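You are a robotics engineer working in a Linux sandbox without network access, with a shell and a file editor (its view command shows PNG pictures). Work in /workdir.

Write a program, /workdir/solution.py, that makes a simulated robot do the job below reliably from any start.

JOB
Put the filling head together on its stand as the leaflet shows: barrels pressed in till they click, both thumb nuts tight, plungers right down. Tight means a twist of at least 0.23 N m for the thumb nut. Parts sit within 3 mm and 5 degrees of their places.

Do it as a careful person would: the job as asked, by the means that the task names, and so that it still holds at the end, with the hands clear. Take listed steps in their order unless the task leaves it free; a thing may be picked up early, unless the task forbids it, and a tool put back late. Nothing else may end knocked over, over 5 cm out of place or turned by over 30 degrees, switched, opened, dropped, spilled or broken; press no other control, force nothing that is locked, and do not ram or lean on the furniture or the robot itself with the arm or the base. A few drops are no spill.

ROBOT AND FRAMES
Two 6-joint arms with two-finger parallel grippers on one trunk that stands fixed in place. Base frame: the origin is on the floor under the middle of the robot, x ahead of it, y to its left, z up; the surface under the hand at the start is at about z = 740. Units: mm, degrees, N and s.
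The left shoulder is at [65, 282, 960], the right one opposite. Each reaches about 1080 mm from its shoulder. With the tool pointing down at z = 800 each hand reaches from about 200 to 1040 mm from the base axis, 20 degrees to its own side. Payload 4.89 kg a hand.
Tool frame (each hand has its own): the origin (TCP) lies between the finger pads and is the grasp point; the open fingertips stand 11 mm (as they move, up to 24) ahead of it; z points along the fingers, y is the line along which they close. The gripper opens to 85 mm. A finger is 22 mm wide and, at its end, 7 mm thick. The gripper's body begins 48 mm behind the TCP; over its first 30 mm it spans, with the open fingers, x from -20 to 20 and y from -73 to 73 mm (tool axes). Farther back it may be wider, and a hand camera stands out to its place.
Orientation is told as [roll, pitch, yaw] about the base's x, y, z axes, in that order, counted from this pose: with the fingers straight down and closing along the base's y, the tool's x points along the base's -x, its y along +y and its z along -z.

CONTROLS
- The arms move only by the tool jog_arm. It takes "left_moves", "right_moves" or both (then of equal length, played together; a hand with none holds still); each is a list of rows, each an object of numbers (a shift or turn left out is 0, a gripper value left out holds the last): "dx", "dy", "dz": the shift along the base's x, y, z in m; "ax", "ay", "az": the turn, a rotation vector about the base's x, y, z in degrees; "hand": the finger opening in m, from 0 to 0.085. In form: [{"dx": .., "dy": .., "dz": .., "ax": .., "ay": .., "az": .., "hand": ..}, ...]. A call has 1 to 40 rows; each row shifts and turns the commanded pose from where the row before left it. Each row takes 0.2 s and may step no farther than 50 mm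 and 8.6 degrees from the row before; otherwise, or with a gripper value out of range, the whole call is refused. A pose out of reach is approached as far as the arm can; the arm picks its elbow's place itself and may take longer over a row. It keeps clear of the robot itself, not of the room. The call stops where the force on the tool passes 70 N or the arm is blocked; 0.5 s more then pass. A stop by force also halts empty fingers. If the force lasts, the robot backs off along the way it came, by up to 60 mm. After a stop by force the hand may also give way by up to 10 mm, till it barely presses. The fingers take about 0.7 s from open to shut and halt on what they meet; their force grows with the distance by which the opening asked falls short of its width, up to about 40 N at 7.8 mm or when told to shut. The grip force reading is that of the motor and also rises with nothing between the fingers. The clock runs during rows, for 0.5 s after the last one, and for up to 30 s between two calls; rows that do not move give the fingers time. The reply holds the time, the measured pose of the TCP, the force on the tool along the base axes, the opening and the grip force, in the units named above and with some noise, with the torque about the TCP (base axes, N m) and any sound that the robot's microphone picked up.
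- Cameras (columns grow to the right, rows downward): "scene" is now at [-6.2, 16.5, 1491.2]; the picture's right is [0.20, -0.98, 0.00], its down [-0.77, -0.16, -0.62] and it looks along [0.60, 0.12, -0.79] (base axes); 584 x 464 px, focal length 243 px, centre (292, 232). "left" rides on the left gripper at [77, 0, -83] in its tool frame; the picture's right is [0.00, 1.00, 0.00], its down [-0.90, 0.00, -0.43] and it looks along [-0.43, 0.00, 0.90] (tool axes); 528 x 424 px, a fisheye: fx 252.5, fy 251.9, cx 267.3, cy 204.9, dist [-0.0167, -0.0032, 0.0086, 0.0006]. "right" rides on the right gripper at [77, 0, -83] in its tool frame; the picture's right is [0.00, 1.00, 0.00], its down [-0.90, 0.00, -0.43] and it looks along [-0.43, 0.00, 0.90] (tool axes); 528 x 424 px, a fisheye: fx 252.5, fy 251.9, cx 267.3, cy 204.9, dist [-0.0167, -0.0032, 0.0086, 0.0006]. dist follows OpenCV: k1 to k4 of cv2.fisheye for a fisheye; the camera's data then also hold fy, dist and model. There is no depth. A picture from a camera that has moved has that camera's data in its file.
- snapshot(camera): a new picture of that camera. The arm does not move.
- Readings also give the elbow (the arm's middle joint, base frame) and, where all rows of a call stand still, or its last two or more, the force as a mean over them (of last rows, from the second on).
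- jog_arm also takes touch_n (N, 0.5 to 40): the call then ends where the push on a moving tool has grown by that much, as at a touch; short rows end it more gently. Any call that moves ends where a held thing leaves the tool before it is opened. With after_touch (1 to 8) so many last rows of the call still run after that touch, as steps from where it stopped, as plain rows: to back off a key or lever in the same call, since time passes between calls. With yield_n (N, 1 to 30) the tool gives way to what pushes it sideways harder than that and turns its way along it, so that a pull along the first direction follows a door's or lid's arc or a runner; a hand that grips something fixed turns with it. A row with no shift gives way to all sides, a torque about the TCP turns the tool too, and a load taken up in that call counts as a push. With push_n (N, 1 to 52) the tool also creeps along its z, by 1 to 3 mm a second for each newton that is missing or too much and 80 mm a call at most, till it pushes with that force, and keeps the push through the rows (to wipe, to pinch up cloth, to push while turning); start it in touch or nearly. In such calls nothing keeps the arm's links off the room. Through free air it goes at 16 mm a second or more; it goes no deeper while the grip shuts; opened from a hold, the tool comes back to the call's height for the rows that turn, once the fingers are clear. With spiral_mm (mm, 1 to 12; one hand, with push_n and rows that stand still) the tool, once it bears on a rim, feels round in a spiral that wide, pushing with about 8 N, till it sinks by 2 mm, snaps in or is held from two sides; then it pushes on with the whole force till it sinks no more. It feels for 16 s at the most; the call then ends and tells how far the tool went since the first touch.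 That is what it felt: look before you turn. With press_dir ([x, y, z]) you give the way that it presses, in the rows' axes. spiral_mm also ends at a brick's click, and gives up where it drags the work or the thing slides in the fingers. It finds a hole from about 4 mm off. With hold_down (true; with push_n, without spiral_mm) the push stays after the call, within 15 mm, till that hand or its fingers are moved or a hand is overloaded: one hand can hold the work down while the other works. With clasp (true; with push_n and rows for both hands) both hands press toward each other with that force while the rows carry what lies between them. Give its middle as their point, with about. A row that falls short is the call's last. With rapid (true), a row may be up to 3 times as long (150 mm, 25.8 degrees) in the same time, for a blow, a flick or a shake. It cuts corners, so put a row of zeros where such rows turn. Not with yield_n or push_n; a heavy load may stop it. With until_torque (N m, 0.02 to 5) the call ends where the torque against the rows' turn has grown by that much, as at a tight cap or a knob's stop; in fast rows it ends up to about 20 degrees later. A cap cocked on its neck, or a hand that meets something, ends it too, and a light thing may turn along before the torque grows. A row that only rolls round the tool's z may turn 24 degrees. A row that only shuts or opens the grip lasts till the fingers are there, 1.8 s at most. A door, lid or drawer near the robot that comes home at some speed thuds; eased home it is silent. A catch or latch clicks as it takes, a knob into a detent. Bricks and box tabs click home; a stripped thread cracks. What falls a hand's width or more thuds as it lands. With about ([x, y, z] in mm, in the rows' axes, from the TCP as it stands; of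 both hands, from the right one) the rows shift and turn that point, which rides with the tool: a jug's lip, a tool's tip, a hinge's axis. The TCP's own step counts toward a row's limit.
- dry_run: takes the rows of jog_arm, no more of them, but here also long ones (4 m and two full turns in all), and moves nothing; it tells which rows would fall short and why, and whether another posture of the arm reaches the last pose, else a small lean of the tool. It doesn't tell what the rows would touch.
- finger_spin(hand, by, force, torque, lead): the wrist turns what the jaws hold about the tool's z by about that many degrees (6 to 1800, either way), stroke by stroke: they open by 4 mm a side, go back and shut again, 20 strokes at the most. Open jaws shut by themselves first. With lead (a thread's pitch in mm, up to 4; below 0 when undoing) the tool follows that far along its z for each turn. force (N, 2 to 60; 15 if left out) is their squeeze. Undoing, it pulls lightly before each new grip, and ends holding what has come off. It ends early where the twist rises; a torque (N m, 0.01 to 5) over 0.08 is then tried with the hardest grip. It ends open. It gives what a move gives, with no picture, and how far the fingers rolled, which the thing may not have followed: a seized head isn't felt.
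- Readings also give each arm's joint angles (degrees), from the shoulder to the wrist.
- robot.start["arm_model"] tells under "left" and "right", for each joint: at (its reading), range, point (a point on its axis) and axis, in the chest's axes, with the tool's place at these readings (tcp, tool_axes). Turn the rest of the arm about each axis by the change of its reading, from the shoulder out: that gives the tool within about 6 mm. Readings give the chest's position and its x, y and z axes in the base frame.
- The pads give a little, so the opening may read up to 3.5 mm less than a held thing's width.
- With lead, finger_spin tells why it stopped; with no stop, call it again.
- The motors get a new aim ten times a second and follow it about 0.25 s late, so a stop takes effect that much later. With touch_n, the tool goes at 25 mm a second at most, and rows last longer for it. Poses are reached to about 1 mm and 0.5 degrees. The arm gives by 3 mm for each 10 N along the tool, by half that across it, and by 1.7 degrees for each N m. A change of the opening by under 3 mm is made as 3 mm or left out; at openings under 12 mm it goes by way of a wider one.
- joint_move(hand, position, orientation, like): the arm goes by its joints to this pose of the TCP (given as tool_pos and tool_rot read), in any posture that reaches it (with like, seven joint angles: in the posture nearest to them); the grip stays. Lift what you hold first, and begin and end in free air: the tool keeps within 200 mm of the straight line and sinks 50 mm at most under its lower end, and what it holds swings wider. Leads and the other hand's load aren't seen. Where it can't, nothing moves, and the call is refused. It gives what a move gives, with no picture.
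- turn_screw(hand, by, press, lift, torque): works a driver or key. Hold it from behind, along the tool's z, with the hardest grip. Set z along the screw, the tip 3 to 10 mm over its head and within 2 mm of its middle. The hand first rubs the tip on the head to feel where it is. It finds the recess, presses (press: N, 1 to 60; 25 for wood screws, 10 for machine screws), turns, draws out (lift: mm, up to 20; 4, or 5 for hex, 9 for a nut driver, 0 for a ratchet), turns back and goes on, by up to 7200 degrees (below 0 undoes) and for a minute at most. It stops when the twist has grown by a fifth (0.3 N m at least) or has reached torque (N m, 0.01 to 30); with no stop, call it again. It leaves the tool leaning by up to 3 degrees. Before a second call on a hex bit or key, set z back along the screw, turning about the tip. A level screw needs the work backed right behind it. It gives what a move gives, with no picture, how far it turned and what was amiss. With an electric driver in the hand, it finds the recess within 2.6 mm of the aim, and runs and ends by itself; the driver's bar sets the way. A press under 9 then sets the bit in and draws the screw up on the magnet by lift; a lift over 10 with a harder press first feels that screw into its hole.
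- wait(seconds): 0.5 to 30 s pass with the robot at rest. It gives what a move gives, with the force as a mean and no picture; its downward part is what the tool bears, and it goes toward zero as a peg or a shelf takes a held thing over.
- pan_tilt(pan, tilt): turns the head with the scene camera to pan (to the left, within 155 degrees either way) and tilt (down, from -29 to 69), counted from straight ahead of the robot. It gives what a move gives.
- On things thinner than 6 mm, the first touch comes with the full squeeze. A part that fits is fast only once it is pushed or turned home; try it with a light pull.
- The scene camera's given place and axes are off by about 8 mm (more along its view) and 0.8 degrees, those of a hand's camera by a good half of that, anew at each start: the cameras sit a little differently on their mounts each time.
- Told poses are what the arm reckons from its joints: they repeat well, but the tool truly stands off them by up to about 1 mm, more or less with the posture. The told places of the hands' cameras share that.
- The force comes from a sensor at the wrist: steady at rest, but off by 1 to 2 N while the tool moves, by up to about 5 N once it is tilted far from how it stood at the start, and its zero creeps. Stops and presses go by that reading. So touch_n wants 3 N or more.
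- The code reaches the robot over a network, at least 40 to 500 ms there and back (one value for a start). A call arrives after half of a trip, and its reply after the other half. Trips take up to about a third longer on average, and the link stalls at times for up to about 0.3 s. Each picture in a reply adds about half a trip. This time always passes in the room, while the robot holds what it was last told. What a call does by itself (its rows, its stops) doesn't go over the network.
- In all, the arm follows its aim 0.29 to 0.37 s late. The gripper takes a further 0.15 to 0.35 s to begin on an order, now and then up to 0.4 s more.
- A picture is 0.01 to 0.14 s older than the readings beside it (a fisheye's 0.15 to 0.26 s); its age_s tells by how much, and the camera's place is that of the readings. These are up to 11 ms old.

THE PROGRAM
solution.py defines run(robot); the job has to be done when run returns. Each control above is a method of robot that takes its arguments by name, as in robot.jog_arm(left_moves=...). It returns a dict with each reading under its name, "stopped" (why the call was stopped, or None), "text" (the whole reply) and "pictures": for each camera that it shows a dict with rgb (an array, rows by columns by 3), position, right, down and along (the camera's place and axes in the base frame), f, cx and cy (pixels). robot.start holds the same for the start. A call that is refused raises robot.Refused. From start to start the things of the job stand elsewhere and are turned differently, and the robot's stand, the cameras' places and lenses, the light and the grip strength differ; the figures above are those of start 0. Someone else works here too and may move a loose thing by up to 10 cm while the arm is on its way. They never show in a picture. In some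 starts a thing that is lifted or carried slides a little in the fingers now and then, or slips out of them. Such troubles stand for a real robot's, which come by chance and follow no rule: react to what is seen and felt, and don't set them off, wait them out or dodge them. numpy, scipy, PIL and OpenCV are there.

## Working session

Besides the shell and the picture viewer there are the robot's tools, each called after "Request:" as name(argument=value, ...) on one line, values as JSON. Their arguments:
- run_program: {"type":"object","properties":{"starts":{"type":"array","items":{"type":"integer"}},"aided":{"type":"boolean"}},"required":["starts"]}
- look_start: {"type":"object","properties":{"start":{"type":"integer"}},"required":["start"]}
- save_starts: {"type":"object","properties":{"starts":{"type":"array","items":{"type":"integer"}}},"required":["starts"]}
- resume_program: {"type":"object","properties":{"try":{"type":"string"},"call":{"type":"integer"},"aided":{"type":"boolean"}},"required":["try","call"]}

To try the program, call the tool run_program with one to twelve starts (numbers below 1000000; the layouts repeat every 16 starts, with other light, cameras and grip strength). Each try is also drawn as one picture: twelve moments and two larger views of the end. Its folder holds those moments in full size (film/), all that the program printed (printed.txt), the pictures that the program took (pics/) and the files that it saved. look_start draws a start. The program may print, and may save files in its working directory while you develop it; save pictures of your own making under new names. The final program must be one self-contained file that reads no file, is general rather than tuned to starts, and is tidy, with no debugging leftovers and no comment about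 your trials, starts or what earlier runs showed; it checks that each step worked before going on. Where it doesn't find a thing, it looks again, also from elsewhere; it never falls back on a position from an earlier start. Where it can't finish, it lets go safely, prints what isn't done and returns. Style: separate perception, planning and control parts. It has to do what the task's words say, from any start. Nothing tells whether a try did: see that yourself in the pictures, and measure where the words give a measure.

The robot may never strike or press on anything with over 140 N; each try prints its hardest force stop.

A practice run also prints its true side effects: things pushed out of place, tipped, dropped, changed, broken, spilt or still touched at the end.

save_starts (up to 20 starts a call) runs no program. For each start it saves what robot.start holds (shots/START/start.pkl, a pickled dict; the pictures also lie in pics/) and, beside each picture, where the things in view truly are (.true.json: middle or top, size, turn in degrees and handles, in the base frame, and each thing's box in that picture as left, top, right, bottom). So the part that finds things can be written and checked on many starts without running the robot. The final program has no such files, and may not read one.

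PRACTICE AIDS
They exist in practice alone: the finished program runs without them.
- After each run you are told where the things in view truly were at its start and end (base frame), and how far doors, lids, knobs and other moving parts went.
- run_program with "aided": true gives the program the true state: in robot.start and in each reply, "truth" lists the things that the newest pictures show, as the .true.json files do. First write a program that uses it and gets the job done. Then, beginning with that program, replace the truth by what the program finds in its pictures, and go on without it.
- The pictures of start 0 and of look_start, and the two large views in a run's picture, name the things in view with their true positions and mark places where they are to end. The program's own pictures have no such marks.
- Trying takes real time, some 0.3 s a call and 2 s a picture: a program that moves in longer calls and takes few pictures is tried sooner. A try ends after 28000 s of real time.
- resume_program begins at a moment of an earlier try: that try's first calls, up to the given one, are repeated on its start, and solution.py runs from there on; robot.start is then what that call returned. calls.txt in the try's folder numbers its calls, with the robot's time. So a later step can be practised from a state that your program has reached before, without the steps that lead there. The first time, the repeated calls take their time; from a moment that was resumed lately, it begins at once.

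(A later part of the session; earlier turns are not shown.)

```bash
cd /workdir && cat src/a_math.py src/b_models.py src/c_camera.py
```

```text
"""Puts the filling head together on its stand: nozzles, barrels, guide plate, thumb nuts, plungers.

The file runs from geometry and models through perception and planning to control and the job itself.
Lengths are in mm and angles in degrees, in the robot's base frame unless a name says otherwise.
"""
import heapq
from collections import namedtuple
from copy import copy
from functools import cached_property, lru_cache
from itertools import product

import cv2
import numpy as np
from scipy.ndimage import gaussian_filter, map_coordinates
from scipy.spatial.transform import Rotation

# ======================================================================================================
# Geometry
# ======================================================================================================

X, Y, Z = np.eye(3)
TOOL_DOWN = np.diag([-1.0, 1.0, -1.0])


def norm(v):
    return np.sqrt(np.sum(np.square(v), axis=-1))


def unit(v):
    v = np.asarray(v, float)
    return v / (norm(v)[..., None] + 1e-12)


def cross(a, b):
    return np.array([a[1] * b[2] - a[2] * b[1], a[2] * b[0] - a[0] * b[2], a[0] * b[1] - a[1] * b[0]])


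def turn(rotation_vector):
    return cv2.Rodrigues(np.radians(np.asarray(rotation_vector, float)))[0]


def rotvec(matrix):
    return Rotation.from_matrix(matrix).as_rotvec(degrees=True)


def heading(deg):
    return np.array([np.cos(np.radians(deg)), np.sin(np.radians(deg)), 0.0])


def bearing(v):
    return float(np.degrees(np.arctan2(v[1], v[0])))


def angle(a, b):
    return float(np.degrees(np.arctan2(norm(cross(a, b)), np.dot(a, b))))


def angle_about(a, b, axis):
    return float(np.degrees(np.arctan2(cross(a, b) @ axis, a @ b - (a @ axis) * (b @ axis))))


def wrap(deg):
    return (deg + 180.0) % 360.0 - 180.0


def swing(a, b):
    """The shortest rotation that takes direction a to direction b."""
    axis = cross(a, b)
    return turn((unit(axis) if norm(axis) > 1e-9 else axes_along(a)[:, 0]) * angle(a, b))


def axes_from(z, y):
    """Right-handed axes (as columns) with this z and, as nearly as can be, this y."""
    z = unit(z)
    x = unit(cross(y, z))
    return np.column_stack([x, cross(z, x), z])


def axes_along(z):
    return axes_from(z, Y if abs(unit(z)[1]) < 0.8 else X)


def spread(half, spacing):
    """Evenly spaced values that fill the span from -half to half, about so far apart."""
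    count = max(1, int(round(2 * half / spacing)))
    return ((np.arange(count) + 0.5) / count * 2 - 1) * half


def grid(*values):
    return np.stack(np.meshgrid(*values, indexing="ij"), axis=-1).reshape(-1, len(values))


def directions(middle, reach, spacing):
    """Directions, about so many degrees apart, within that angle of the middle one."""
    depth = 1 - np.cos(np.radians(reach))
    count = int(2 * np.pi * depth / np.radians(spacing) ** 2)
    z, phase = 1 - depth * (np.arange(count) + 0.5) / count, np.arange(count) * np.pi * (3 - np.sqrt(5))
    return np.column_stack([np.sqrt(1 - z * z) * np.cos(phase), np.sqrt(1 - z * z) * np.sin(phase), z]) @ axes_along(middle).T


class Pose:
    """A rigid placement: position p, and axes as the columns of R."""

    def __init__(self, p=(0, 0, 0), R=None):
        self.p = np.array(p, float)
        self.R = np.eye(3) if R is None else np.array(R, float)

    def __mul__(self, other):
        return Pose(self.p + self.R @ other.p, self.R @ other.R)

    def inverse(self):
        return Pose(-self.R.T @ self.p, self.R.T)

    def to_world(self, points):
        return np.asarray(points, float) @ self.R.T + self.p

    def to_local(self, points):
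        return (np.asarray(points, float) - self.p) @ self.R

    def shifted(self, shift):
        return Pose(self.p + shift, self.R)

    def nudged(self, step):
        """Moved by step[:3] and turned by step[3:], both in its own axes."""
        return self * Pose(step[:3], turn(step[3:6]))

    @property
    def axis(self):
        return self.R[:, 2]


class Solid:
    """A convex body about its middle; half holds its half sizes along its own axes."""

    def __init__(self, pose, half):
        self.pose, self.half = pose, np.array(half, float)

    def moved(self, pose):
        return type(self)(pose * self.pose, self.half)

    def grown(self, margin):
        return type(self)(self.pose, self.half + margin)

    @cached_property
    def corners(self):
        return self.pose.to_world(grid(*[(-1, 1)] * 3) * self.half)

    def distance(self, points):
        """From each point to the surface; below zero inside."""
        excess = self._excess(self.pose.to_local(points))
        return norm(np.maximum(excess, 0)) + np.minimum(excess.max(axis=-1), 0)

    def entry(self, eye, rays):
        """How many lengths of each ray lie between the eye and the body; infinite where it misses."""
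        near, far = self._span(self.pose.to_local(eye), rays @ self.pose.R + 1e-12)
        return np.where((near < far) & (far > 0), near, np.inf)

    def edges(self, eye, spacing):
        """Points on its edges and outline as seen from the eye, and the edges' directions there."""
        points, tangents = self._edges(self.pose.to_local(eye), spacing)
        return self.pose.to_world(points), tangents @ self.pose.R.T


class Box(Solid):
    def _excess(self, points):
        return np.abs(points) - self.half

    def _span(self, eye, rays):
        a, b = (-self.half - eye) / rays, (self.half - eye) / rays
        return np.minimum(a, b).max(axis=-1), np.maximum(a, b).min(axis=-1)

    def _edges(self, eye, spacing):
        lines = [grid(*[spread(h, spacing) if k == along else (-h, h) for k, h in enumerate(self.half)])
                 for along in range(3)]
        return np.vstack(lines), np.repeat(np.eye(3), [len(line) for line in lines], axis=0)

    def skin(self, spacing):
        points = grid(*[np.linspace(-h, h, int(np.ceil(2 * h / spacing)) + 1) for h in self.half])
        return self.pose.to_world(points[self._excess(points).max(axis=1) > -1e-6])


class Cylinder(Solid):
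    def _excess(self, points):
        return np.stack([norm(points[..., :2]) - self.half[0], np.abs(points[..., 2]) - self.half[2]], axis=-1)

    def _span(self, eye, rays):
        radius, _, length = self.half
        (x, y, z), (dx, dy, dz) = np.moveaxis(eye, -1, 0), np.moveaxis(rays, -1, 0)
        a, b = dx * dx + dy * dy, dx * x + dy * y
        root = np.sqrt(np.maximum(b * b - a * (x * x + y * y - radius ** 2), 0))
        low, high = (-length - z) / dz, (length - z) / dz
        return (np.maximum((-b - root) / a, np.minimum(low, high)),
                np.minimum((-b + root) / a, np.maximum(low, high)))

    def _ring(self, spacing):
        phase = np.radians(spread(180, min(45, np.degrees(spacing / self.half[0]))))
        return np.column_stack([np.cos(phase), np.sin(phase), 0 * phase])

    def _edges(self, eye, spacing):
        radius, _, length = self.half
        ring, heights = self._ring(spacing), np.outer(spread(length, spacing), Z)
        aside = np.degrees(np.arccos(min(1.0, radius / (norm(eye[:2]) + 1e-9))))
        rims = [radius * ring + end * length * Z for end in (-1, 1)]
        flanks = [heights + radius * heading(bearing(eye) + side * aside) for side in (-1, 1)]
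        return np.vstack(rims + flanks), np.vstack([np.cross(Z, ring)] * 2 + [np.tile(Z, (2 * len(heights), 1))])

    def skin(self, spacing):
        radius, _, length = self.half
        heights = np.linspace(-length, length, int(np.ceil(2 * length / spacing)) + 1)
        wall = [radius * self._ring(spacing) + z * Z for z in heights]
        caps = [r * self._ring(spacing * radius / r) + z * Z
                for r in np.arange(radius - spacing, 1, -spacing) for z in (-length, length)]
        return self.pose.to_world(np.vstack(wall + caps))


def block(x, y, half_x, half_y, bottom, top):
    return Box(Pose([x, y, (bottom + top) / 2]), [half_x, half_y, (top - bottom) / 2])


def post(x, y, radius, bottom, top):
    return Cylinder(Pose([x, y, (bottom + top) / 2]), [radius, radius, (top - bottom) / 2])


def placed(solids, pose):
    return [solid.moved(pose) for solid in solids]


def unhidden(points, eye, solids):
    """Which points the eye sees past the solids; one that lies on a solid's surface counts as seen."""
    rays = points - eye
    limit = 1 - 0.6 / norm(rays)
    seen = np.ones(len(points), bool)
    for solid in solids:
        seen &= solid.grown(-0.05).entry(eye, rays) > limit
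    return seen


def robust_step(residuals, values, prior, spreads, scale):
    """Improves the values of a nearly linear least-squares problem that has outliers and a Gaussian prior."""
    errors = residuals(values)
    slopes = np.column_stack([(residuals(values + 0.01 * e) - errors) / 0.01 for e in np.eye(len(values))])
    stiffness, step = (scale / np.asarray(spreads, float)) ** 2, np.zeros(len(values))
    for width in scale * np.array([4, 3, 2, 1.5, 1, 1, 1, 1]):
        weighted = slopes / (1 + ((errors + slopes @ step) / width) ** 2)[:, None]
        step = np.linalg.solve(weighted.T @ slopes + np.diag(stiffness),
                               -weighted.T @ errors - stiffness * (values - prior))
    return values + step


# ======================================================================================================
# Models: the station, the parts and the gripper
# ======================================================================================================

TABLE_HEIGHT = 740.0

# The station's frame stands on the table under the middle hole of the shelf, with x to the rear.
HOLE_YS = (0, -42, 42)
STUD_YS = (-94, 94)
SHELF_TOP, POST_TOP, STUD_TOP = 72, 140, 164
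PLATE_REST = Pose([-120, 0, 20])
PEGS = [np.array([10, 215 + y, 4]) for y in (-44, 0, 44)]
PLUNGER_SLOTS = [np.array([10, -215 + y, 6]) for y in (-44, 0, 44)]

Fixture = namedtuple("Fixture", "solids holes")
STAND = Fixture(
    [block(0, 0, 45, 112, 0, 10), block(0, 0, 20, 84, 62, SHELF_TOP)]
    + [block(0, y, 12, 10, 10, POST_TOP) for y in STUD_YS] + [post(0, y, 4, POST_TOP, STUD_TOP) for y in STUD_YS],
    [post(0, y, 6.7, SHELF_TOP, SHELF_TOP) for y in HOLE_YS])
NOZZLE_RACK = Fixture([block(-80, 215, 18, 78, 0, 3), block(-80, 215, 16, 62, 3, 46)],
                      [post(-80, 215 + y, 6.5, 46, 46) for y in (-44, 0, 44)])
PEG_PLATE = Fixture([block(10, 215, 18, 78, 0, 4)] + [post(x, y, 7.6, z, 18) for x, y, z in PEGS], [])
PLUNGER_RACK = Fixture([block(10, -215, 18, 78, 0, 3), block(10, -215, 16, 62, 3, 26)],
                       [post(x, y, 8.6, 26, 26) for x, y, _ in PLUNGER_SLOTS])
LANDMARKS = [STAND, NOZZLE_RACK, PEG_PLATE, PLUNGER_RACK]
FIXED_SOLIDS = ([solid for fixture in LANDMARKS for solid in fixture.solids]
                + [block(0, 0, 25, 64, 10, 16), block(-120, 0, 22, 95, 0, 3)]
                + [block(-120, y, 18, 5, 3, 16) for y in (-66, 66)])

LEAFLET_HALF_WIDTH, LEAFLET_HALF_DEPTH, LEAFLET_HEIGHT = 210, 96.5, 265


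def leaflet_solids():
    """The two leaves of a tent card that stands about its frame's origin and faces along -x."""
    lean = np.degrees(np.arctan2(LEAFLET_HALF_DEPTH, LEAFLET_HEIGHT))
    half = [1, LEAFLET_HALF_WIDTH, np.hypot(LEAFLET_HALF_DEPTH, LEAFLET_HEIGHT) / 2]
    return [Box(Pose([side * (LEAFLET_HALF_DEPTH / 2 - 1), 0, LEAFLET_HEIGHT / 2], turn(-side * lean * Y)), half)
            for side in (-1, 1)]


class Kind:
    """A kind of part. Its frame lies at its middle, with z up as it sits in the filling head.

    solids: the first is the body that is gripped; so many as painted tells have the kind's colour.
    tilts: those of its axis in which it rests on a table; layings: those in which it may be let go there.
    seats: its places in the station's frame; entry: how far over its seat it first meets a rim.
    """

    def __init__(self, name, solids, painted, tilts, layings, seats, entry, holes=()):
        self.name, self.solids, self.painted, self.holes = name, solids, solids[:painted], list(holes)
        self.tilts, self.layings = tilts, layings
        self.seats, self.entry = [np.array(seat, float) for seat in seats], entry
        self.body = solids[0]
        self.round, self.reversible = isinstance(self.body, Cylinder), len(solids) == 1
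        self.width, self.size = 2 * self.body.half[0], self.body.half.max()
        self.grain = self.body.half.prod() ** (1 / 3) / 6
        skin = np.vstack([solid.skin(5) for solid in solids])
        self.skin = skin[[all(norm((point - hole.pose.p)[:2]) > hole.half[0] for hole in holes) for point in skin]]
        self.reach = self.skin[:, 2].max()
        self.blob = np.average([solid.pose.p for solid in self.painted], axis=0,
                               weights=[solid.half[0] * solid.half[2] for solid in self.painted])

    def height(self, axes):
        """How far its middle stands above its lowest point."""
        return -(self.skin @ axes[2]).min()


NOZZLE = Kind("nozzle", [post(0, 0, 14, 11, 27), post(0, 0, 6, 1, 11), post(0, 0, 3.5, -3, 1), post(0, 0, 1.5, -27, -3)],
              painted=3, tilts=(89.5, 72, 180), layings=(89.5, 55, 180), seats=[(0, y, 61) for y in HOLE_YS], entry=38)
BARREL = Kind("barrel", [post(0, 0, 11, -40, 40)],
              painted=1, tilts=(90, 0), layings=(90, 0), seats=[(0, y, 118) for y in HOLE_YS], entry=10)
PLATE = Kind("guide plate", [block(0, 0, 18, 108, -4, 4)],
             painted=1, tilts=(0,), layings=(0, 20, -20, 40, -40), seats=[(0, 0, POST_TOP + 4)], entry=24,
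             holes=[post(0, y, 12, z, z) for y in HOLE_YS for z in (-4, 4)] + [post(0, y, 4.6, z, z) for y in STUD_YS for z in (-4, 4)])
NUT = Kind("thumb nut", [post(0, 0, 14, -3, 8.5), post(0, 0, 8.5, -8.5, -3)],
           painted=2, tilts=(0, 180, 90), layings=(0, 90, 180), seats=[(0, y, POST_TOP + 16.5) for y in STUD_YS], entry=16,
           holes=[post(0, 0, 4, z, z) for z in (-8.5, 8.5)])
PLUNGER = Kind("plunger", [post(0, 0, 11, 43, 57), post(0, 0, 3, -47, 43), post(0, 0, 8, 4, 11), post(0, 0, 8, -57, -47)],
               painted=1, tilts=(88.3,), layings=(88.3, 60), seats=[(0, y, 135) for y in HOLE_YS], entry=80)
KINDS = [NOZZLE, BARREL, PLATE, NUT, PLUNGER]
RACKED = {BARREL: [peg + 40 * Z for peg in PEGS], PLATE: [PLATE_REST.p],
          PLUNGER: [slot + 57 * Z for slot in PLUNGER_SLOTS]}


class Part:
    """One part: where it is believed to be, and the number of the seat in which it is fitted."""

    def __init__(self, kind, pose):
        self.kind, self.pose, self.seat = kind, pose, None

    @property
    def solids(self):
        return placed(self.kind.solids, self.pose)


class Scene:
    """All that is known to stand on the table."""

    def __init__(self, station):
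        self.station = station
        self.fixtures = placed(FIXED_SOLIDS, station)
        self.surroundings, self.clutter, self.parts = [], [], []
        self.bounds = np.array([[-400, -560], [380, 560]], float)

    @property
    def table(self):
        return self.station.p[2]

    def seat(self, kind, index):
        return self.station * Pose(kind.seats[index])

    def open_seats(self, kind):
        """The seats of this kind that are empty, if the parts that go in before it are all fitted."""
        fitted = [(part.kind, part.seat) for part in self.parts]
        ready = all((earlier, index) in fitted for earlier in KINDS[:KINDS.index(kind)] for index in range(len(earlier.seats)))
        return [index for index in range(len(kind.seats)) if ready and (kind, index) not in fitted]

    def loose(self, kind):
        return [part for part in self.parts if part.kind is kind and part.seat is None]

    def part_solids(self, without=()):
        return [solid for part in self.parts if part not in without for solid in part.solids]

    def solids(self, without=()):
        return self.fixtures + self.surroundings + self.part_solids(without)

    def obstacles(self, without=()):
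        """The solids to keep clear of, with a wide berth for what is no part of the job."""
        clutter = [box for box in self.clutter if all(box.distance(part.pose.p) > 0 for part in self.parts)]
        return self.fixtures + [solid.grown(8) for solid in self.surroundings] + clutter + self.part_solids(without)


def bar(start, end, half_width, half_thickness):
    """A flat link between two points of the tool's y-z plane."""
    start, end = np.r_[0, start], np.r_[0, end]
    along = end - start
    return Box(Pose((start + end) / 2, axes_from(along, cross(along, X))),
               [half_width, half_thickness, norm(along) / 2 + 4])


WIDEST = 85.0
PAD_HALF_WIDTH, PAD_LENGTH = 11.0, 37.5


def fingertip(opening):
    """How far the fingertips stand ahead of the TCP."""
    return np.sqrt(57.5 ** 2 - (min(opening, WIDEST) / 2 - 5.7) ** 2) - 33


@lru_cache(maxsize=None)
def finger_solids(opening):
    tip, gap = fingertip(opening), opening / 2
    elbow = np.interp(opening, [28, WIDEST], [59.5, 62]), np.interp(opening, [0, 28, WIDEST], [-63, -71, -87])
    solids = []
    for side in (-1, 1):
        inner, outer = (side * (gap + 7.5), tip - 44.5), (side * (gap + 25.5), tip - 51)
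        solids += [block(0, side * (gap + 3.75), PAD_HALF_WIDTH, 3.75, tip - PAD_LENGTH, tip),
                   block(0, side * (gap + 10.5), 8, 3, tip - 42, tip - 6),
                   bar(inner, outer, 13.5, 6.5),
                   bar(outer, (side * elbow[0], elbow[1]), 13.5, 6.5),
                   bar(inner, (side * 13.2, -77.5), 19.5, 6.5)]
    return solids


PALM_SOLIDS = [block(0, 0, 20, 20, -80, -50), block(0, 0, 25, 36, -100, -64), post(0, 0, 38, -145, -92)]
MOUNTED_SOLIDS = [block(-43, 0, 12, 15, -120, -80), block(55, 0, 25, 16, -128, -102),
                  Box(Pose([85, 0, -99], turn(-25.5 * Y)), [23, 23, 21])]


# ======================================================================================================
# Perception: cameras and colours
# ======================================================================================================

TABLE_COLOUR = np.array([0.235, 0.330, 0.435])


class Camera:
    """The fisheye camera on one hand: its lens, its place on the tool and its colour balance."""

    def __init__(self, picture, tool):
        self.size = picture["rgb"].shape[1::-1]
        self.focal = np.array([picture["f"], picture["fy"]])
        self.centre = np.array([picture["cx"], picture["cy"]])
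        self.distortion = np.r_[np.asarray(picture["dist"])[::-1], 1]
        told = Pose(picture["position"], axes_from(picture["along"], picture["down"]))
        self.mount = tool.inverse() * told
        self.arm_error = np.zeros(3)
        self.gains, self.table_level = np.ones(3), 380.0
        offsets = (grid(*map(np.arange, self.size)) - self.centre) / self.focal
        angles = np.linspace(0, 1.5, 300)
        off_axis = np.interp(norm(offsets), angles * np.polyval(self.distortion, angles ** 2), angles)[:, None]
        rays = np.hstack([unit(offsets) * np.sin(off_axis), np.cos(off_axis)])
        self.rays = rays.reshape(*self.size, 3).transpose(1, 0, 2)
        self.field = self.rays[..., 2] > np.cos(np.radians(58))

    def pixels(self, points):
        """Where points, given in the camera's axes, appear."""
        radius = norm(points[..., :2]) + 1e-9
        off_axis = np.arctan2(radius, points[..., 2])
        bent = off_axis * np.polyval(self.distortion, np.minimum(off_axis, 1.5) ** 2)
        return points[..., :2] * (bent / radius)[..., None] * self.focal + self.centre

    def depth_map(self, solids):
        """For each pixel the distance to the nearest of the solids, which are given in the camera's axes."""
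        depth = np.full(self.field.shape, np.inf)
        for solid in solids:
            outline = self.pixels(solid.edges(np.zeros(3), max(solid.half.max() / 4, 3))[0])
            low = np.clip(outline.min(axis=0) - 12, 0, self.size).astype(int)
            high = np.clip(outline.max(axis=0) + 12, 0, self.size).astype(int)
            window = slice(low[1], high[1]), slice(low[0], high[0])
            depth[window] = np.minimum(depth[window], solid.entry(np.zeros(3), self.rays[window]))
        return depth


def ramp(value, low, high):
    return np.clip((value - low) / (high - low), 0, 1)


def sample(image, pixels, how=cv2.INTER_LINEAR):
    """The image's values at the pixels; zero outside it."""
    flat = pixels.reshape(-1, 2).astype(np.float32)
    padded = np.resize(flat, (len(flat) // 1024 + 1, 1024, 2))
    values = cv2.remap(np.asarray(image, np.float32), padded, None, how).reshape(-1, *image.shape[2:])
    return values[:len(flat)].reshape(pixels.shape[:-1] + image.shape[2:])


class View:
    """One picture, with the tool's pose, the fingers' opening and the other arm's solids when it was taken."""

    def __init__(self, camera, picture, tool, opening, other_arm=()):
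        self.camera, self.tool, self.opening, self.other_arm = camera, tool, opening, other_arm
        self.rgb = np.asarray(picture["rgb"], np.float32)
        self._balance()
        self.rgb = cv2.GaussianBlur(self.rgb, (0, 0), 0.7)

    @property
    def pose(self):
        return self.tool.shifted(self.camera.arm_error) * self.camera.mount

    def project(self, points):
        return self.camera.pixels(self.pose.to_local(points))

    def _balance(self):
        """Takes the camera's colour cast out by the table's blue, where enough of that is in view."""
        rays = self.camera.rays[::4, ::4] @ self.pose.R.T
        colours = cv2.blur(self.rgb, (3, 3))[::4, ::4][rays[..., 2] < -0.4]
        red, green, blue = colours.T
        colours = colours[(blue > 1.3 * red) & (blue > 1.1 * green) & (blue > 60) & (blue < 245)]
        if len(colours) > 1000:
            self.camera.gains = TABLE_COLOUR / np.median(colours / colours.sum(axis=1, keepdims=True), axis=0)
            self.camera.table_level = float(np.median(colours.sum(axis=1)))
        self.rgb, self.table_level = self.rgb * self.camera.gains.astype(np.float32), self.camera.table_level

    def depth_map(self, solids):
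        return self.camera.depth_map(placed(solids, self.pose.inverse()))

    def hand_solids(self, margin):
        return [solid.grown(margin) for solid in finger_solids(round(self.opening)) + PALM_SOLIDS[:2]]

    def clear_of_hand(self, margin):
        """Mask of the pixels that show the room, and not the gripper or the lens's rim."""
        solids = placed(self.hand_solids(margin), self.camera.mount.inverse())
        return self.camera.field & np.isinf(self.camera.depth_map(solids))

    @cached_property
    def hand_depth(self):
        """The distance to the robot's own body for each pixel, and zero outside the lens's field."""
        depth = self.camera.depth_map(placed(self.hand_solids(0.5), self.camera.mount.inverse()))
        return np.where(self.camera.field, np.minimum(depth, self.depth_map(self.other_arm)), 0).astype(np.float32)

    def sees(self, points, slack=0):
        return sample(self.hand_depth, self.project(points), cv2.INTER_NEAREST) > norm(points - self.pose.p) - slack

    def colour(self, kind):
        """For each pixel, from 0 to 1, how much it looks like that kind of part; with None, like the table."""
        rgb = cv2.medianBlur(self.rgb, 5) if kind is PLATE else self.rgb
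        total = rgb.sum(axis=2)
        red, green, blue = np.moveaxis(rgb / (total[..., None] + 20), 2, 0)
        if kind is NOZZLE:
            pale = ramp(green - np.maximum(red, blue), 0.03, 0.05)
            return np.maximum(ramp(green - blue, -0.04, 0.02) * ramp(green - red, 0.09, 0.15), pale)
        if kind is BARREL:
            amber = (ramp(red - blue, 0.005, 0.035) * ramp(green - blue, 0.20, 0.15) * ramp(red - green, 0.16, 0.12)
                     * ramp(red - green, -0.015, 0.005))
            return cv2.morphologyEx(amber, cv2.MORPH_CLOSE, np.ones((5, 5)))
        if kind is NUT:
            brass = ramp(green - blue, 0.05, 0.11) * ramp(red - green, -0.12, -0.07) * ramp(red - green, 0.22, 0.17)
            glare, shade = ramp(total, 560, 620), ramp(blue - green, 0.06, 0.03) * ramp(total, 300, 240)
            return np.maximum(brass, 0.6 * np.maximum(glare, shade))
        if kind is PLUNGER:
            return ramp(red - green, 0.07, 0.14) * ramp(green - blue, 0.09, 0.05)
        if kind is PLATE:
            dark = ramp(total / self.table_level, 0.85, 0.62) * ramp(green - red, 0.075, 0.055)
            return dark * ramp(blue - green, -0.01, 0.055)
        return ramp(blue - red, 0.06, 0.11) * ramp(blue - green, 0.0, 0.03) * ramp(green - red, 0.03, 0.05)


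class EdgeMatch:
    """Points on a model's edges, and where those edges are found in one view."""

    STEP = 0.25

    def __init__(self, view, points, tangents, usable):
        """The points are where the edges are expected; usable masks the pixels that may be searched."""
        self.view = view
        pixels = view.project(points)
        along = view.project(points + 0.5 * tangents) - pixels
        self.index = np.flatnonzero((sample(usable, pixels) > 0.99) & (norm(along) > 0.08))
        self.pixels = pixels[self.index]
        self.normals = unit(along[self.index]) @ [[0, 1], [-1, 0]]

    def keep(self, mask):
        self.index, self.pixels, self.normals = self.index[mask], self.pixels[mask], self.normals[mask]

    def _contrast(self, reach):
        offsets = np.arange(-reach - 0.5, reach + 0.6, self.STEP)
        line = sample(self.view.rgb, self.pixels[:, None] + offsets[:, None] * self.normals[:, None], cv2.INTER_CUBIC)
        return offsets[2:-2], norm(line[:, 4:] - line[:, :-4])

    def slide(self, reach):
        """Shifts all points together to where they lie on the most edges."""
        offsets, contrast = self._contrast(1.5 * reach)
        shifts = grid(*[np.arange(-reach, reach + 0.1, 0.75)] * 2)
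        columns = np.round((self.normals @ shifts.T - offsets[0]) / self.STEP).astype(int)
        support = np.take_along_axis(np.sqrt(np.minimum(contrast, 60)), columns, axis=1)
        self.pixels = self.pixels + shifts[support.sum(axis=0).argmax()]

    def snap(self, reach, least=10):
        """Moves each point across its edge onto the nearest strong step in the picture, or drops it."""
        offsets, contrast = self._contrast(reach)
        before, middle, after = contrast[:, :-2], contrast[:, 1:-1], contrast[:, 2:]
        merit = middle * (middle > after) * (middle >= before) * np.exp(-0.5 * (offsets[1:-1] / reach) ** 2)
        best = np.arange(len(merit)), merit.argmax(axis=1)
        fine = (before[best] - after[best]) / (before[best] - 2 * middle[best] + after[best] - 1e-6) / 2
        self.pixels = self.pixels + (offsets[best[1] + 1] + self.STEP * fine)[:, None] * self.normals
        self.keep(merit[best] > least)

    def errors(self, points, pose):
        """In pixels across the edges, for these model points seen by the camera at this pose."""
        shown = self.view.camera.pixels(pose.to_local(points[self.index]))
        return np.sum((shown - self.pixels) * self.normals, axis=1)


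def visible_edges(solids, eye, hiders, spacing):
    points, tangents = map(np.vstack, zip(*[solid.edges(eye, spacing) for solid in solids]))
    seen = unhidden(points, eye, hiders)
    return points[seen], tangents[seen]


def fit_edges(solids, pose, views, hiders, spreads, reaches, spacing, marks=(), pivot=None):
    """Refines the pose of a body (solids, and flat marks on them, in its own frame) on its edges.

    The spreads tell how far it may be off, in shifts along and turns about the axes of pivot.
    Returns the pose and the share of the expected edges that are found in their places.
    """
    pivot = pivot or pose
    offset, values, share = pivot.inverse() * pose, np.zeros(6), 0.0

    def residuals(trial):
        to_body = (pivot.nudged(trial) * offset).inverse()
        return np.concatenate([match.errors(points, to_body * match.view.pose) for match, points in found])

    for reach in reaches:
        found, expected = [], 10
        for view in views:
            points, tangents = visible_edges(solids + list(marks), pose.to_local(view.pose.p), solids, spacing)
            shown = pose.to_world(points)
            seen = unhidden(shown, view.pose.p, hiders) & view.sees(shown)
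            match = EdgeMatch(view, shown[seen], tangents[seen] @ pose.R.T, view.camera.field)
            if len(match.index) > 5:
                expected += len(match.index)
                match.snap(reach)
                found.append((match, points[seen]))
        if found:
            values = robust_step(residuals, values, 0, spreads, 0.4 + reach / 8)
            pose, share = pivot.nudged(values) * offset, np.exp(-(residuals(values) / 0.8) ** 2).sum() / expected
    return pose, share
```

```bash
cd /workdir && cat src/d_station.py
```

```text
# ======================================================================================================
# Perception: the station
# ======================================================================================================

class TableMap:
    """A grid on the table, seen from above."""

    def __init__(self, frame, low, high, cell):
        self.frame, self.cell = frame, cell
        self.xs, self.ys = (np.arange(a, b, cell) for a, b in zip(low, high))
        self.shape = len(self.xs), len(self.ys)

    def points(self, height):
        return self.frame.to_world(grid(self.xs, self.ys, [height])).reshape(*self.shape, 3)

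    def place(self, index):
        return self.frame.to_world([self.xs[index[0]], self.ys[index[1]], 0])


def find_station_roughly(views):
    """The station's frame to within a centimetre or so, and a score near 1 where the match is good."""
    cell = 5.0
    table = TableMap(Pose([0, 0, TABLE_HEIGHT]), (150, -750), (1150, 750), cell)
    tops = [solid for solid in FIXED_SOLIDS + [Box(PLATE_REST, [18, 108, 4])] if solid.half[:2].prod() > 900]
    heights = [0] + [solid.pose.p[2] + solid.half[2] for solid in tops]
    masks = [view.clear_of_hand(8) for view in views]
    signs = [mask * (1 - 2 * view.colour(None)) for view, mask in zip(views, masks)]
    layers = []
    for height in heights:
        pixels = [view.project(table.points(height)) for view in views]
        layers.append(sum(map(sample, signs, pixels)) / np.maximum(1, sum(map(sample, masks, pixels))))
    patch = TableMap(Pose(), (-350, -350), (351, 351), cell).points(0)
    best = -np.inf, None
    for yaw in range(-45, 46, 3):
        local = patch @ turn(yaw * Z)
        gaps = np.array([solid.distance(local + solid.pose.p[2] * Z) for solid in tops])
        around = ((gaps.min(axis=0) > 8) & (gaps.min(axis=0) < 35)).astype(float)
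        kernels = [-around / around.sum()] + list((gaps < 0) / np.sum(gaps < 0))
        score = sum(cv2.filter2D(layer, -1, kernel, borderType=cv2.BORDER_CONSTANT)
                    for layer, kernel in zip(layers, kernels))
        if score.max() > best[0]:
            best = score.max(), Pose(table.place(np.unravel_index(score.argmax(), score.shape)), turn(yaw * Z))
    return best[1], best[0]


def calibrate(views, rough):
    """Fits the station's frame and the cameras' mounts to the fixtures' edges.

    Returns the frame and, for the worse camera, the share of the expected edges that lie within a pixel.
    """
    cameras = list(dict.fromkeys(view.camera for view in views))
    mounts = [camera.mount for camera in cameras]
    spreads = [30, 30, 1, 5] + [7, 7, 7, 0.5, 0.5, 0.5, 0.4, 0.4, 0.4] * len(cameras)
    values = np.zeros(len(spreads))

    def apply(trial):
        for camera, mount, own in zip(cameras, mounts, trial[4:].reshape(-1, 9)):
            camera.mount, camera.arm_error = mount.nudged(own), own[6:]
        return rough.nudged(np.r_[trial[:3], 0, 0, trial[3]])

    def residuals(trial):
        frame = apply(trial)
        return np.concatenate([match.errors(points, frame.inverse() * match.view.pose) for match, points, _ in found])

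    for slide, reach in ((15, 2), (8, 2), (4, 2), (0, 2), (0, 1.5)):
        station, found = apply(values), []
        usable = {camera: next(view for view in views if view.camera is camera).clear_of_hand(2 + slide / 3)
                  for camera in cameras}
        for view, fixture in product(views, LANDMARKS):
            points, tangents = visible_edges(fixture.solids + fixture.holes, station.to_local(view.pose.p), FIXED_SOLIDS, 5)
            match = EdgeMatch(view, station.to_world(points), tangents @ station.R.T, usable[view.camera])
            expected = len(match.index)
            if expected > 40:
                if slide:
                    match.slide(slide)
                match.snap(reach)
                found.append((match, points, expected))
        if not found:
            return rough, 0.0
        values = robust_step(residuals, values, 0, spreads, 0.4 + slide / 12)
    station, tally = apply(values), {camera: np.array([0, 1]) for camera in cameras}
    for match, points, expected in found:
        tally[match.view.camera] += np.sum(np.abs(match.errors(points, station.inverse() * match.view.pose)) < 1), expected
    return station, min(hits / expected for hits, expected in tally.values())


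class Evidence:
    """What some views show of one kind's colour (None: the table's), where nothing known hides or explains it."""

    def __init__(self, kind, views, scene, without=(), margin=0):
        self.kind, self.hiders = kind, [solid.grown(margin) for solid in scene.solids(without)]
        twins = [solid.moved(part.pose).grown(1.5) for part in scene.parts
                 if part.kind is kind and part not in without for solid in kind.painted]
        self.layers = {view: self._layer(view, twins) for view in views}

    def _layer(self, view, twins):
        depth = np.minimum(np.minimum(view.depth_map(self.hiders), view.hand_depth), 1e4)
        return np.dstack([2 * view.colour(self.kind) - 1, depth * np.isinf(view.depth_map(twins))]).astype(np.float32)

    def of(self, views):
        """The same, from these views alone."""
        part = copy(self)
        part.layers = {view: self.layers[view] for view in views}
        return part

    def votes(self, points):
        """For each point the sum of the views' votes, from -1 to 1 each, and how many views see it."""
        total, count = np.zeros((2,) + points.shape[:-1])
        for view, layer in self.layers.items():
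            local = view.pose.to_local(points)
            vote, depth = np.moveaxis(sample(layer, view.camera.pixels(local), cv2.INTER_NEAREST), -1, 0)
            seen = depth > norm(local) - 3
            total += vote * seen
            count += seen
        return total, count


def table_bounds(table, bare):
    """The rectangle (low and high corner, in the station's frame) in which the table's top shows."""
    xs, ys = table.xs[bare.sum(axis=1) * table.cell > 150], table.ys[bare.sum(axis=0) * table.cell > 150]
    return np.array([[xs.min(), ys.min()], [xs.max(), ys.max()]])


def find_leaflets(scene, views, table, covered):
    """Tent cards, from their footprints among the covered cells, each then fitted to its edges."""
    patch = TableMap(Pose(), (-260, -260), (261, 261), table.cell).points(0)
    footprint = block(0, 0, LEAFLET_HALF_DEPTH, LEAFLET_HALF_WIDTH, -99, 99)
    covered, solids = covered.astype(np.float32), []
    for _ in range(2):
        best = 0.9, None
        for yaw in range(-40, 41, 2):
            local = patch @ turn(yaw * Z)
            gap = footprint.distance(local)
            border = (np.abs(gap) < 20) & (local[..., 0] < 50)
            inner, outer = border & (gap < 0), border & (gap > 0)
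            kernel = 0.5 * inner / inner.sum() + 0.5 * (gap < 0) / np.sum(gap < 0) - outer / outer.sum()
            score = cv2.filter2D(covered, -1, kernel, borderType=cv2.BORDER_CONSTANT)
            if score.max() > best[0]:
                place = table.place(np.unravel_index(score.argmax(), score.shape))
                best = score.max(), Pose(place, scene.station.R @ turn(yaw * Z))
        if best[1] is None:
            break
        covered[footprint.moved(best[1]).distance(table.points(0)) < 10] = 0
        pose, _ = fit_edges(leaflet_solids(), best[1], views, scene.fixtures, [5, 5, 0.01, 0.01, 0.01, 1.5], (5, 3), 12)
        solids += placed(leaflet_solids(), pose)
    return solids


def find_surroundings(scene, views):
    """Enters the table's extent, the wall behind it and the leaflets into the scene."""
    table = TableMap(scene.station, (-500, -900), (500, 700), 4.0)
    total, count = Evidence(None, views, scene).votes(table.points(0))
    bare = total + count > 1.5
    scene.bounds = table_bounds(table, total > 0.7 * count + 0.1)
    on_table = (table.xs <= scene.bounds[1, 0])[:, None] & (table.ys <= scene.bounds[1, 1])
    wall = block(scene.bounds[1, 0] + 50, 0, 50, 1500, 0, 1500).moved(scene.station)
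    scene.surroundings = [wall] + find_leaflets(scene, views, table, (1.0 - 2 * bare) * (count > 0) * on_table)


def find_clutter(scene, views):
    """Enters a box over each patch of the table that something unknown covers."""
    table = TableMap(scene.station, scene.bounds[0] + 25, scene.bounds[1] - 25, 4.0)
    points = table.points(0)
    total, count = Evidence(None, views, scene, margin=4).votes(points)
    covered = (total + count < 0.5) & (count > 1)
    for leaf in scene.surroundings[1:]:
        covered &= leaf.distance(points) > 110 * (leaf.pose.to_local(points)[..., 0] * leaf.pose.axis[0] > 0) + 12
    covered = cv2.morphologyEx(covered.astype(np.uint8), cv2.MORPH_OPEN, np.ones((4, 4)))
    scene.clutter = []
    for column, row, columns, rows, _ in cv2.connectedComponentsWithStats(covered)[2][1:]:
        half = np.array([rows, columns]) * table.cell / 2
        box = block(table.xs[row] + half[0] - 2, table.ys[column] + half[1] - 2, *(half + 3), 0, 85)
        scene.clutter.append(box.moved(scene.station))


def align_to_stand(view, scene, without=()):
    """Takes the arm's error out of a view, so that the stand and the parts fitted to it appear in their places."""
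    fitted = [part for part in scene.parts if part.seat is not None]
    solids = STAND.solids + [solid for part in fitted for solid in placed(part.solids, scene.station.inverse())]
    pose, _ = fit_edges(solids, scene.station, [view], scene.part_solids(fitted + list(without)),
                        [0.25] * 3 + [1e-3] * 3, (2, 1.5), 4, STAND.holes)
    view.tool = view.tool.shifted(scene.station.p - pose.p)
    return view
```

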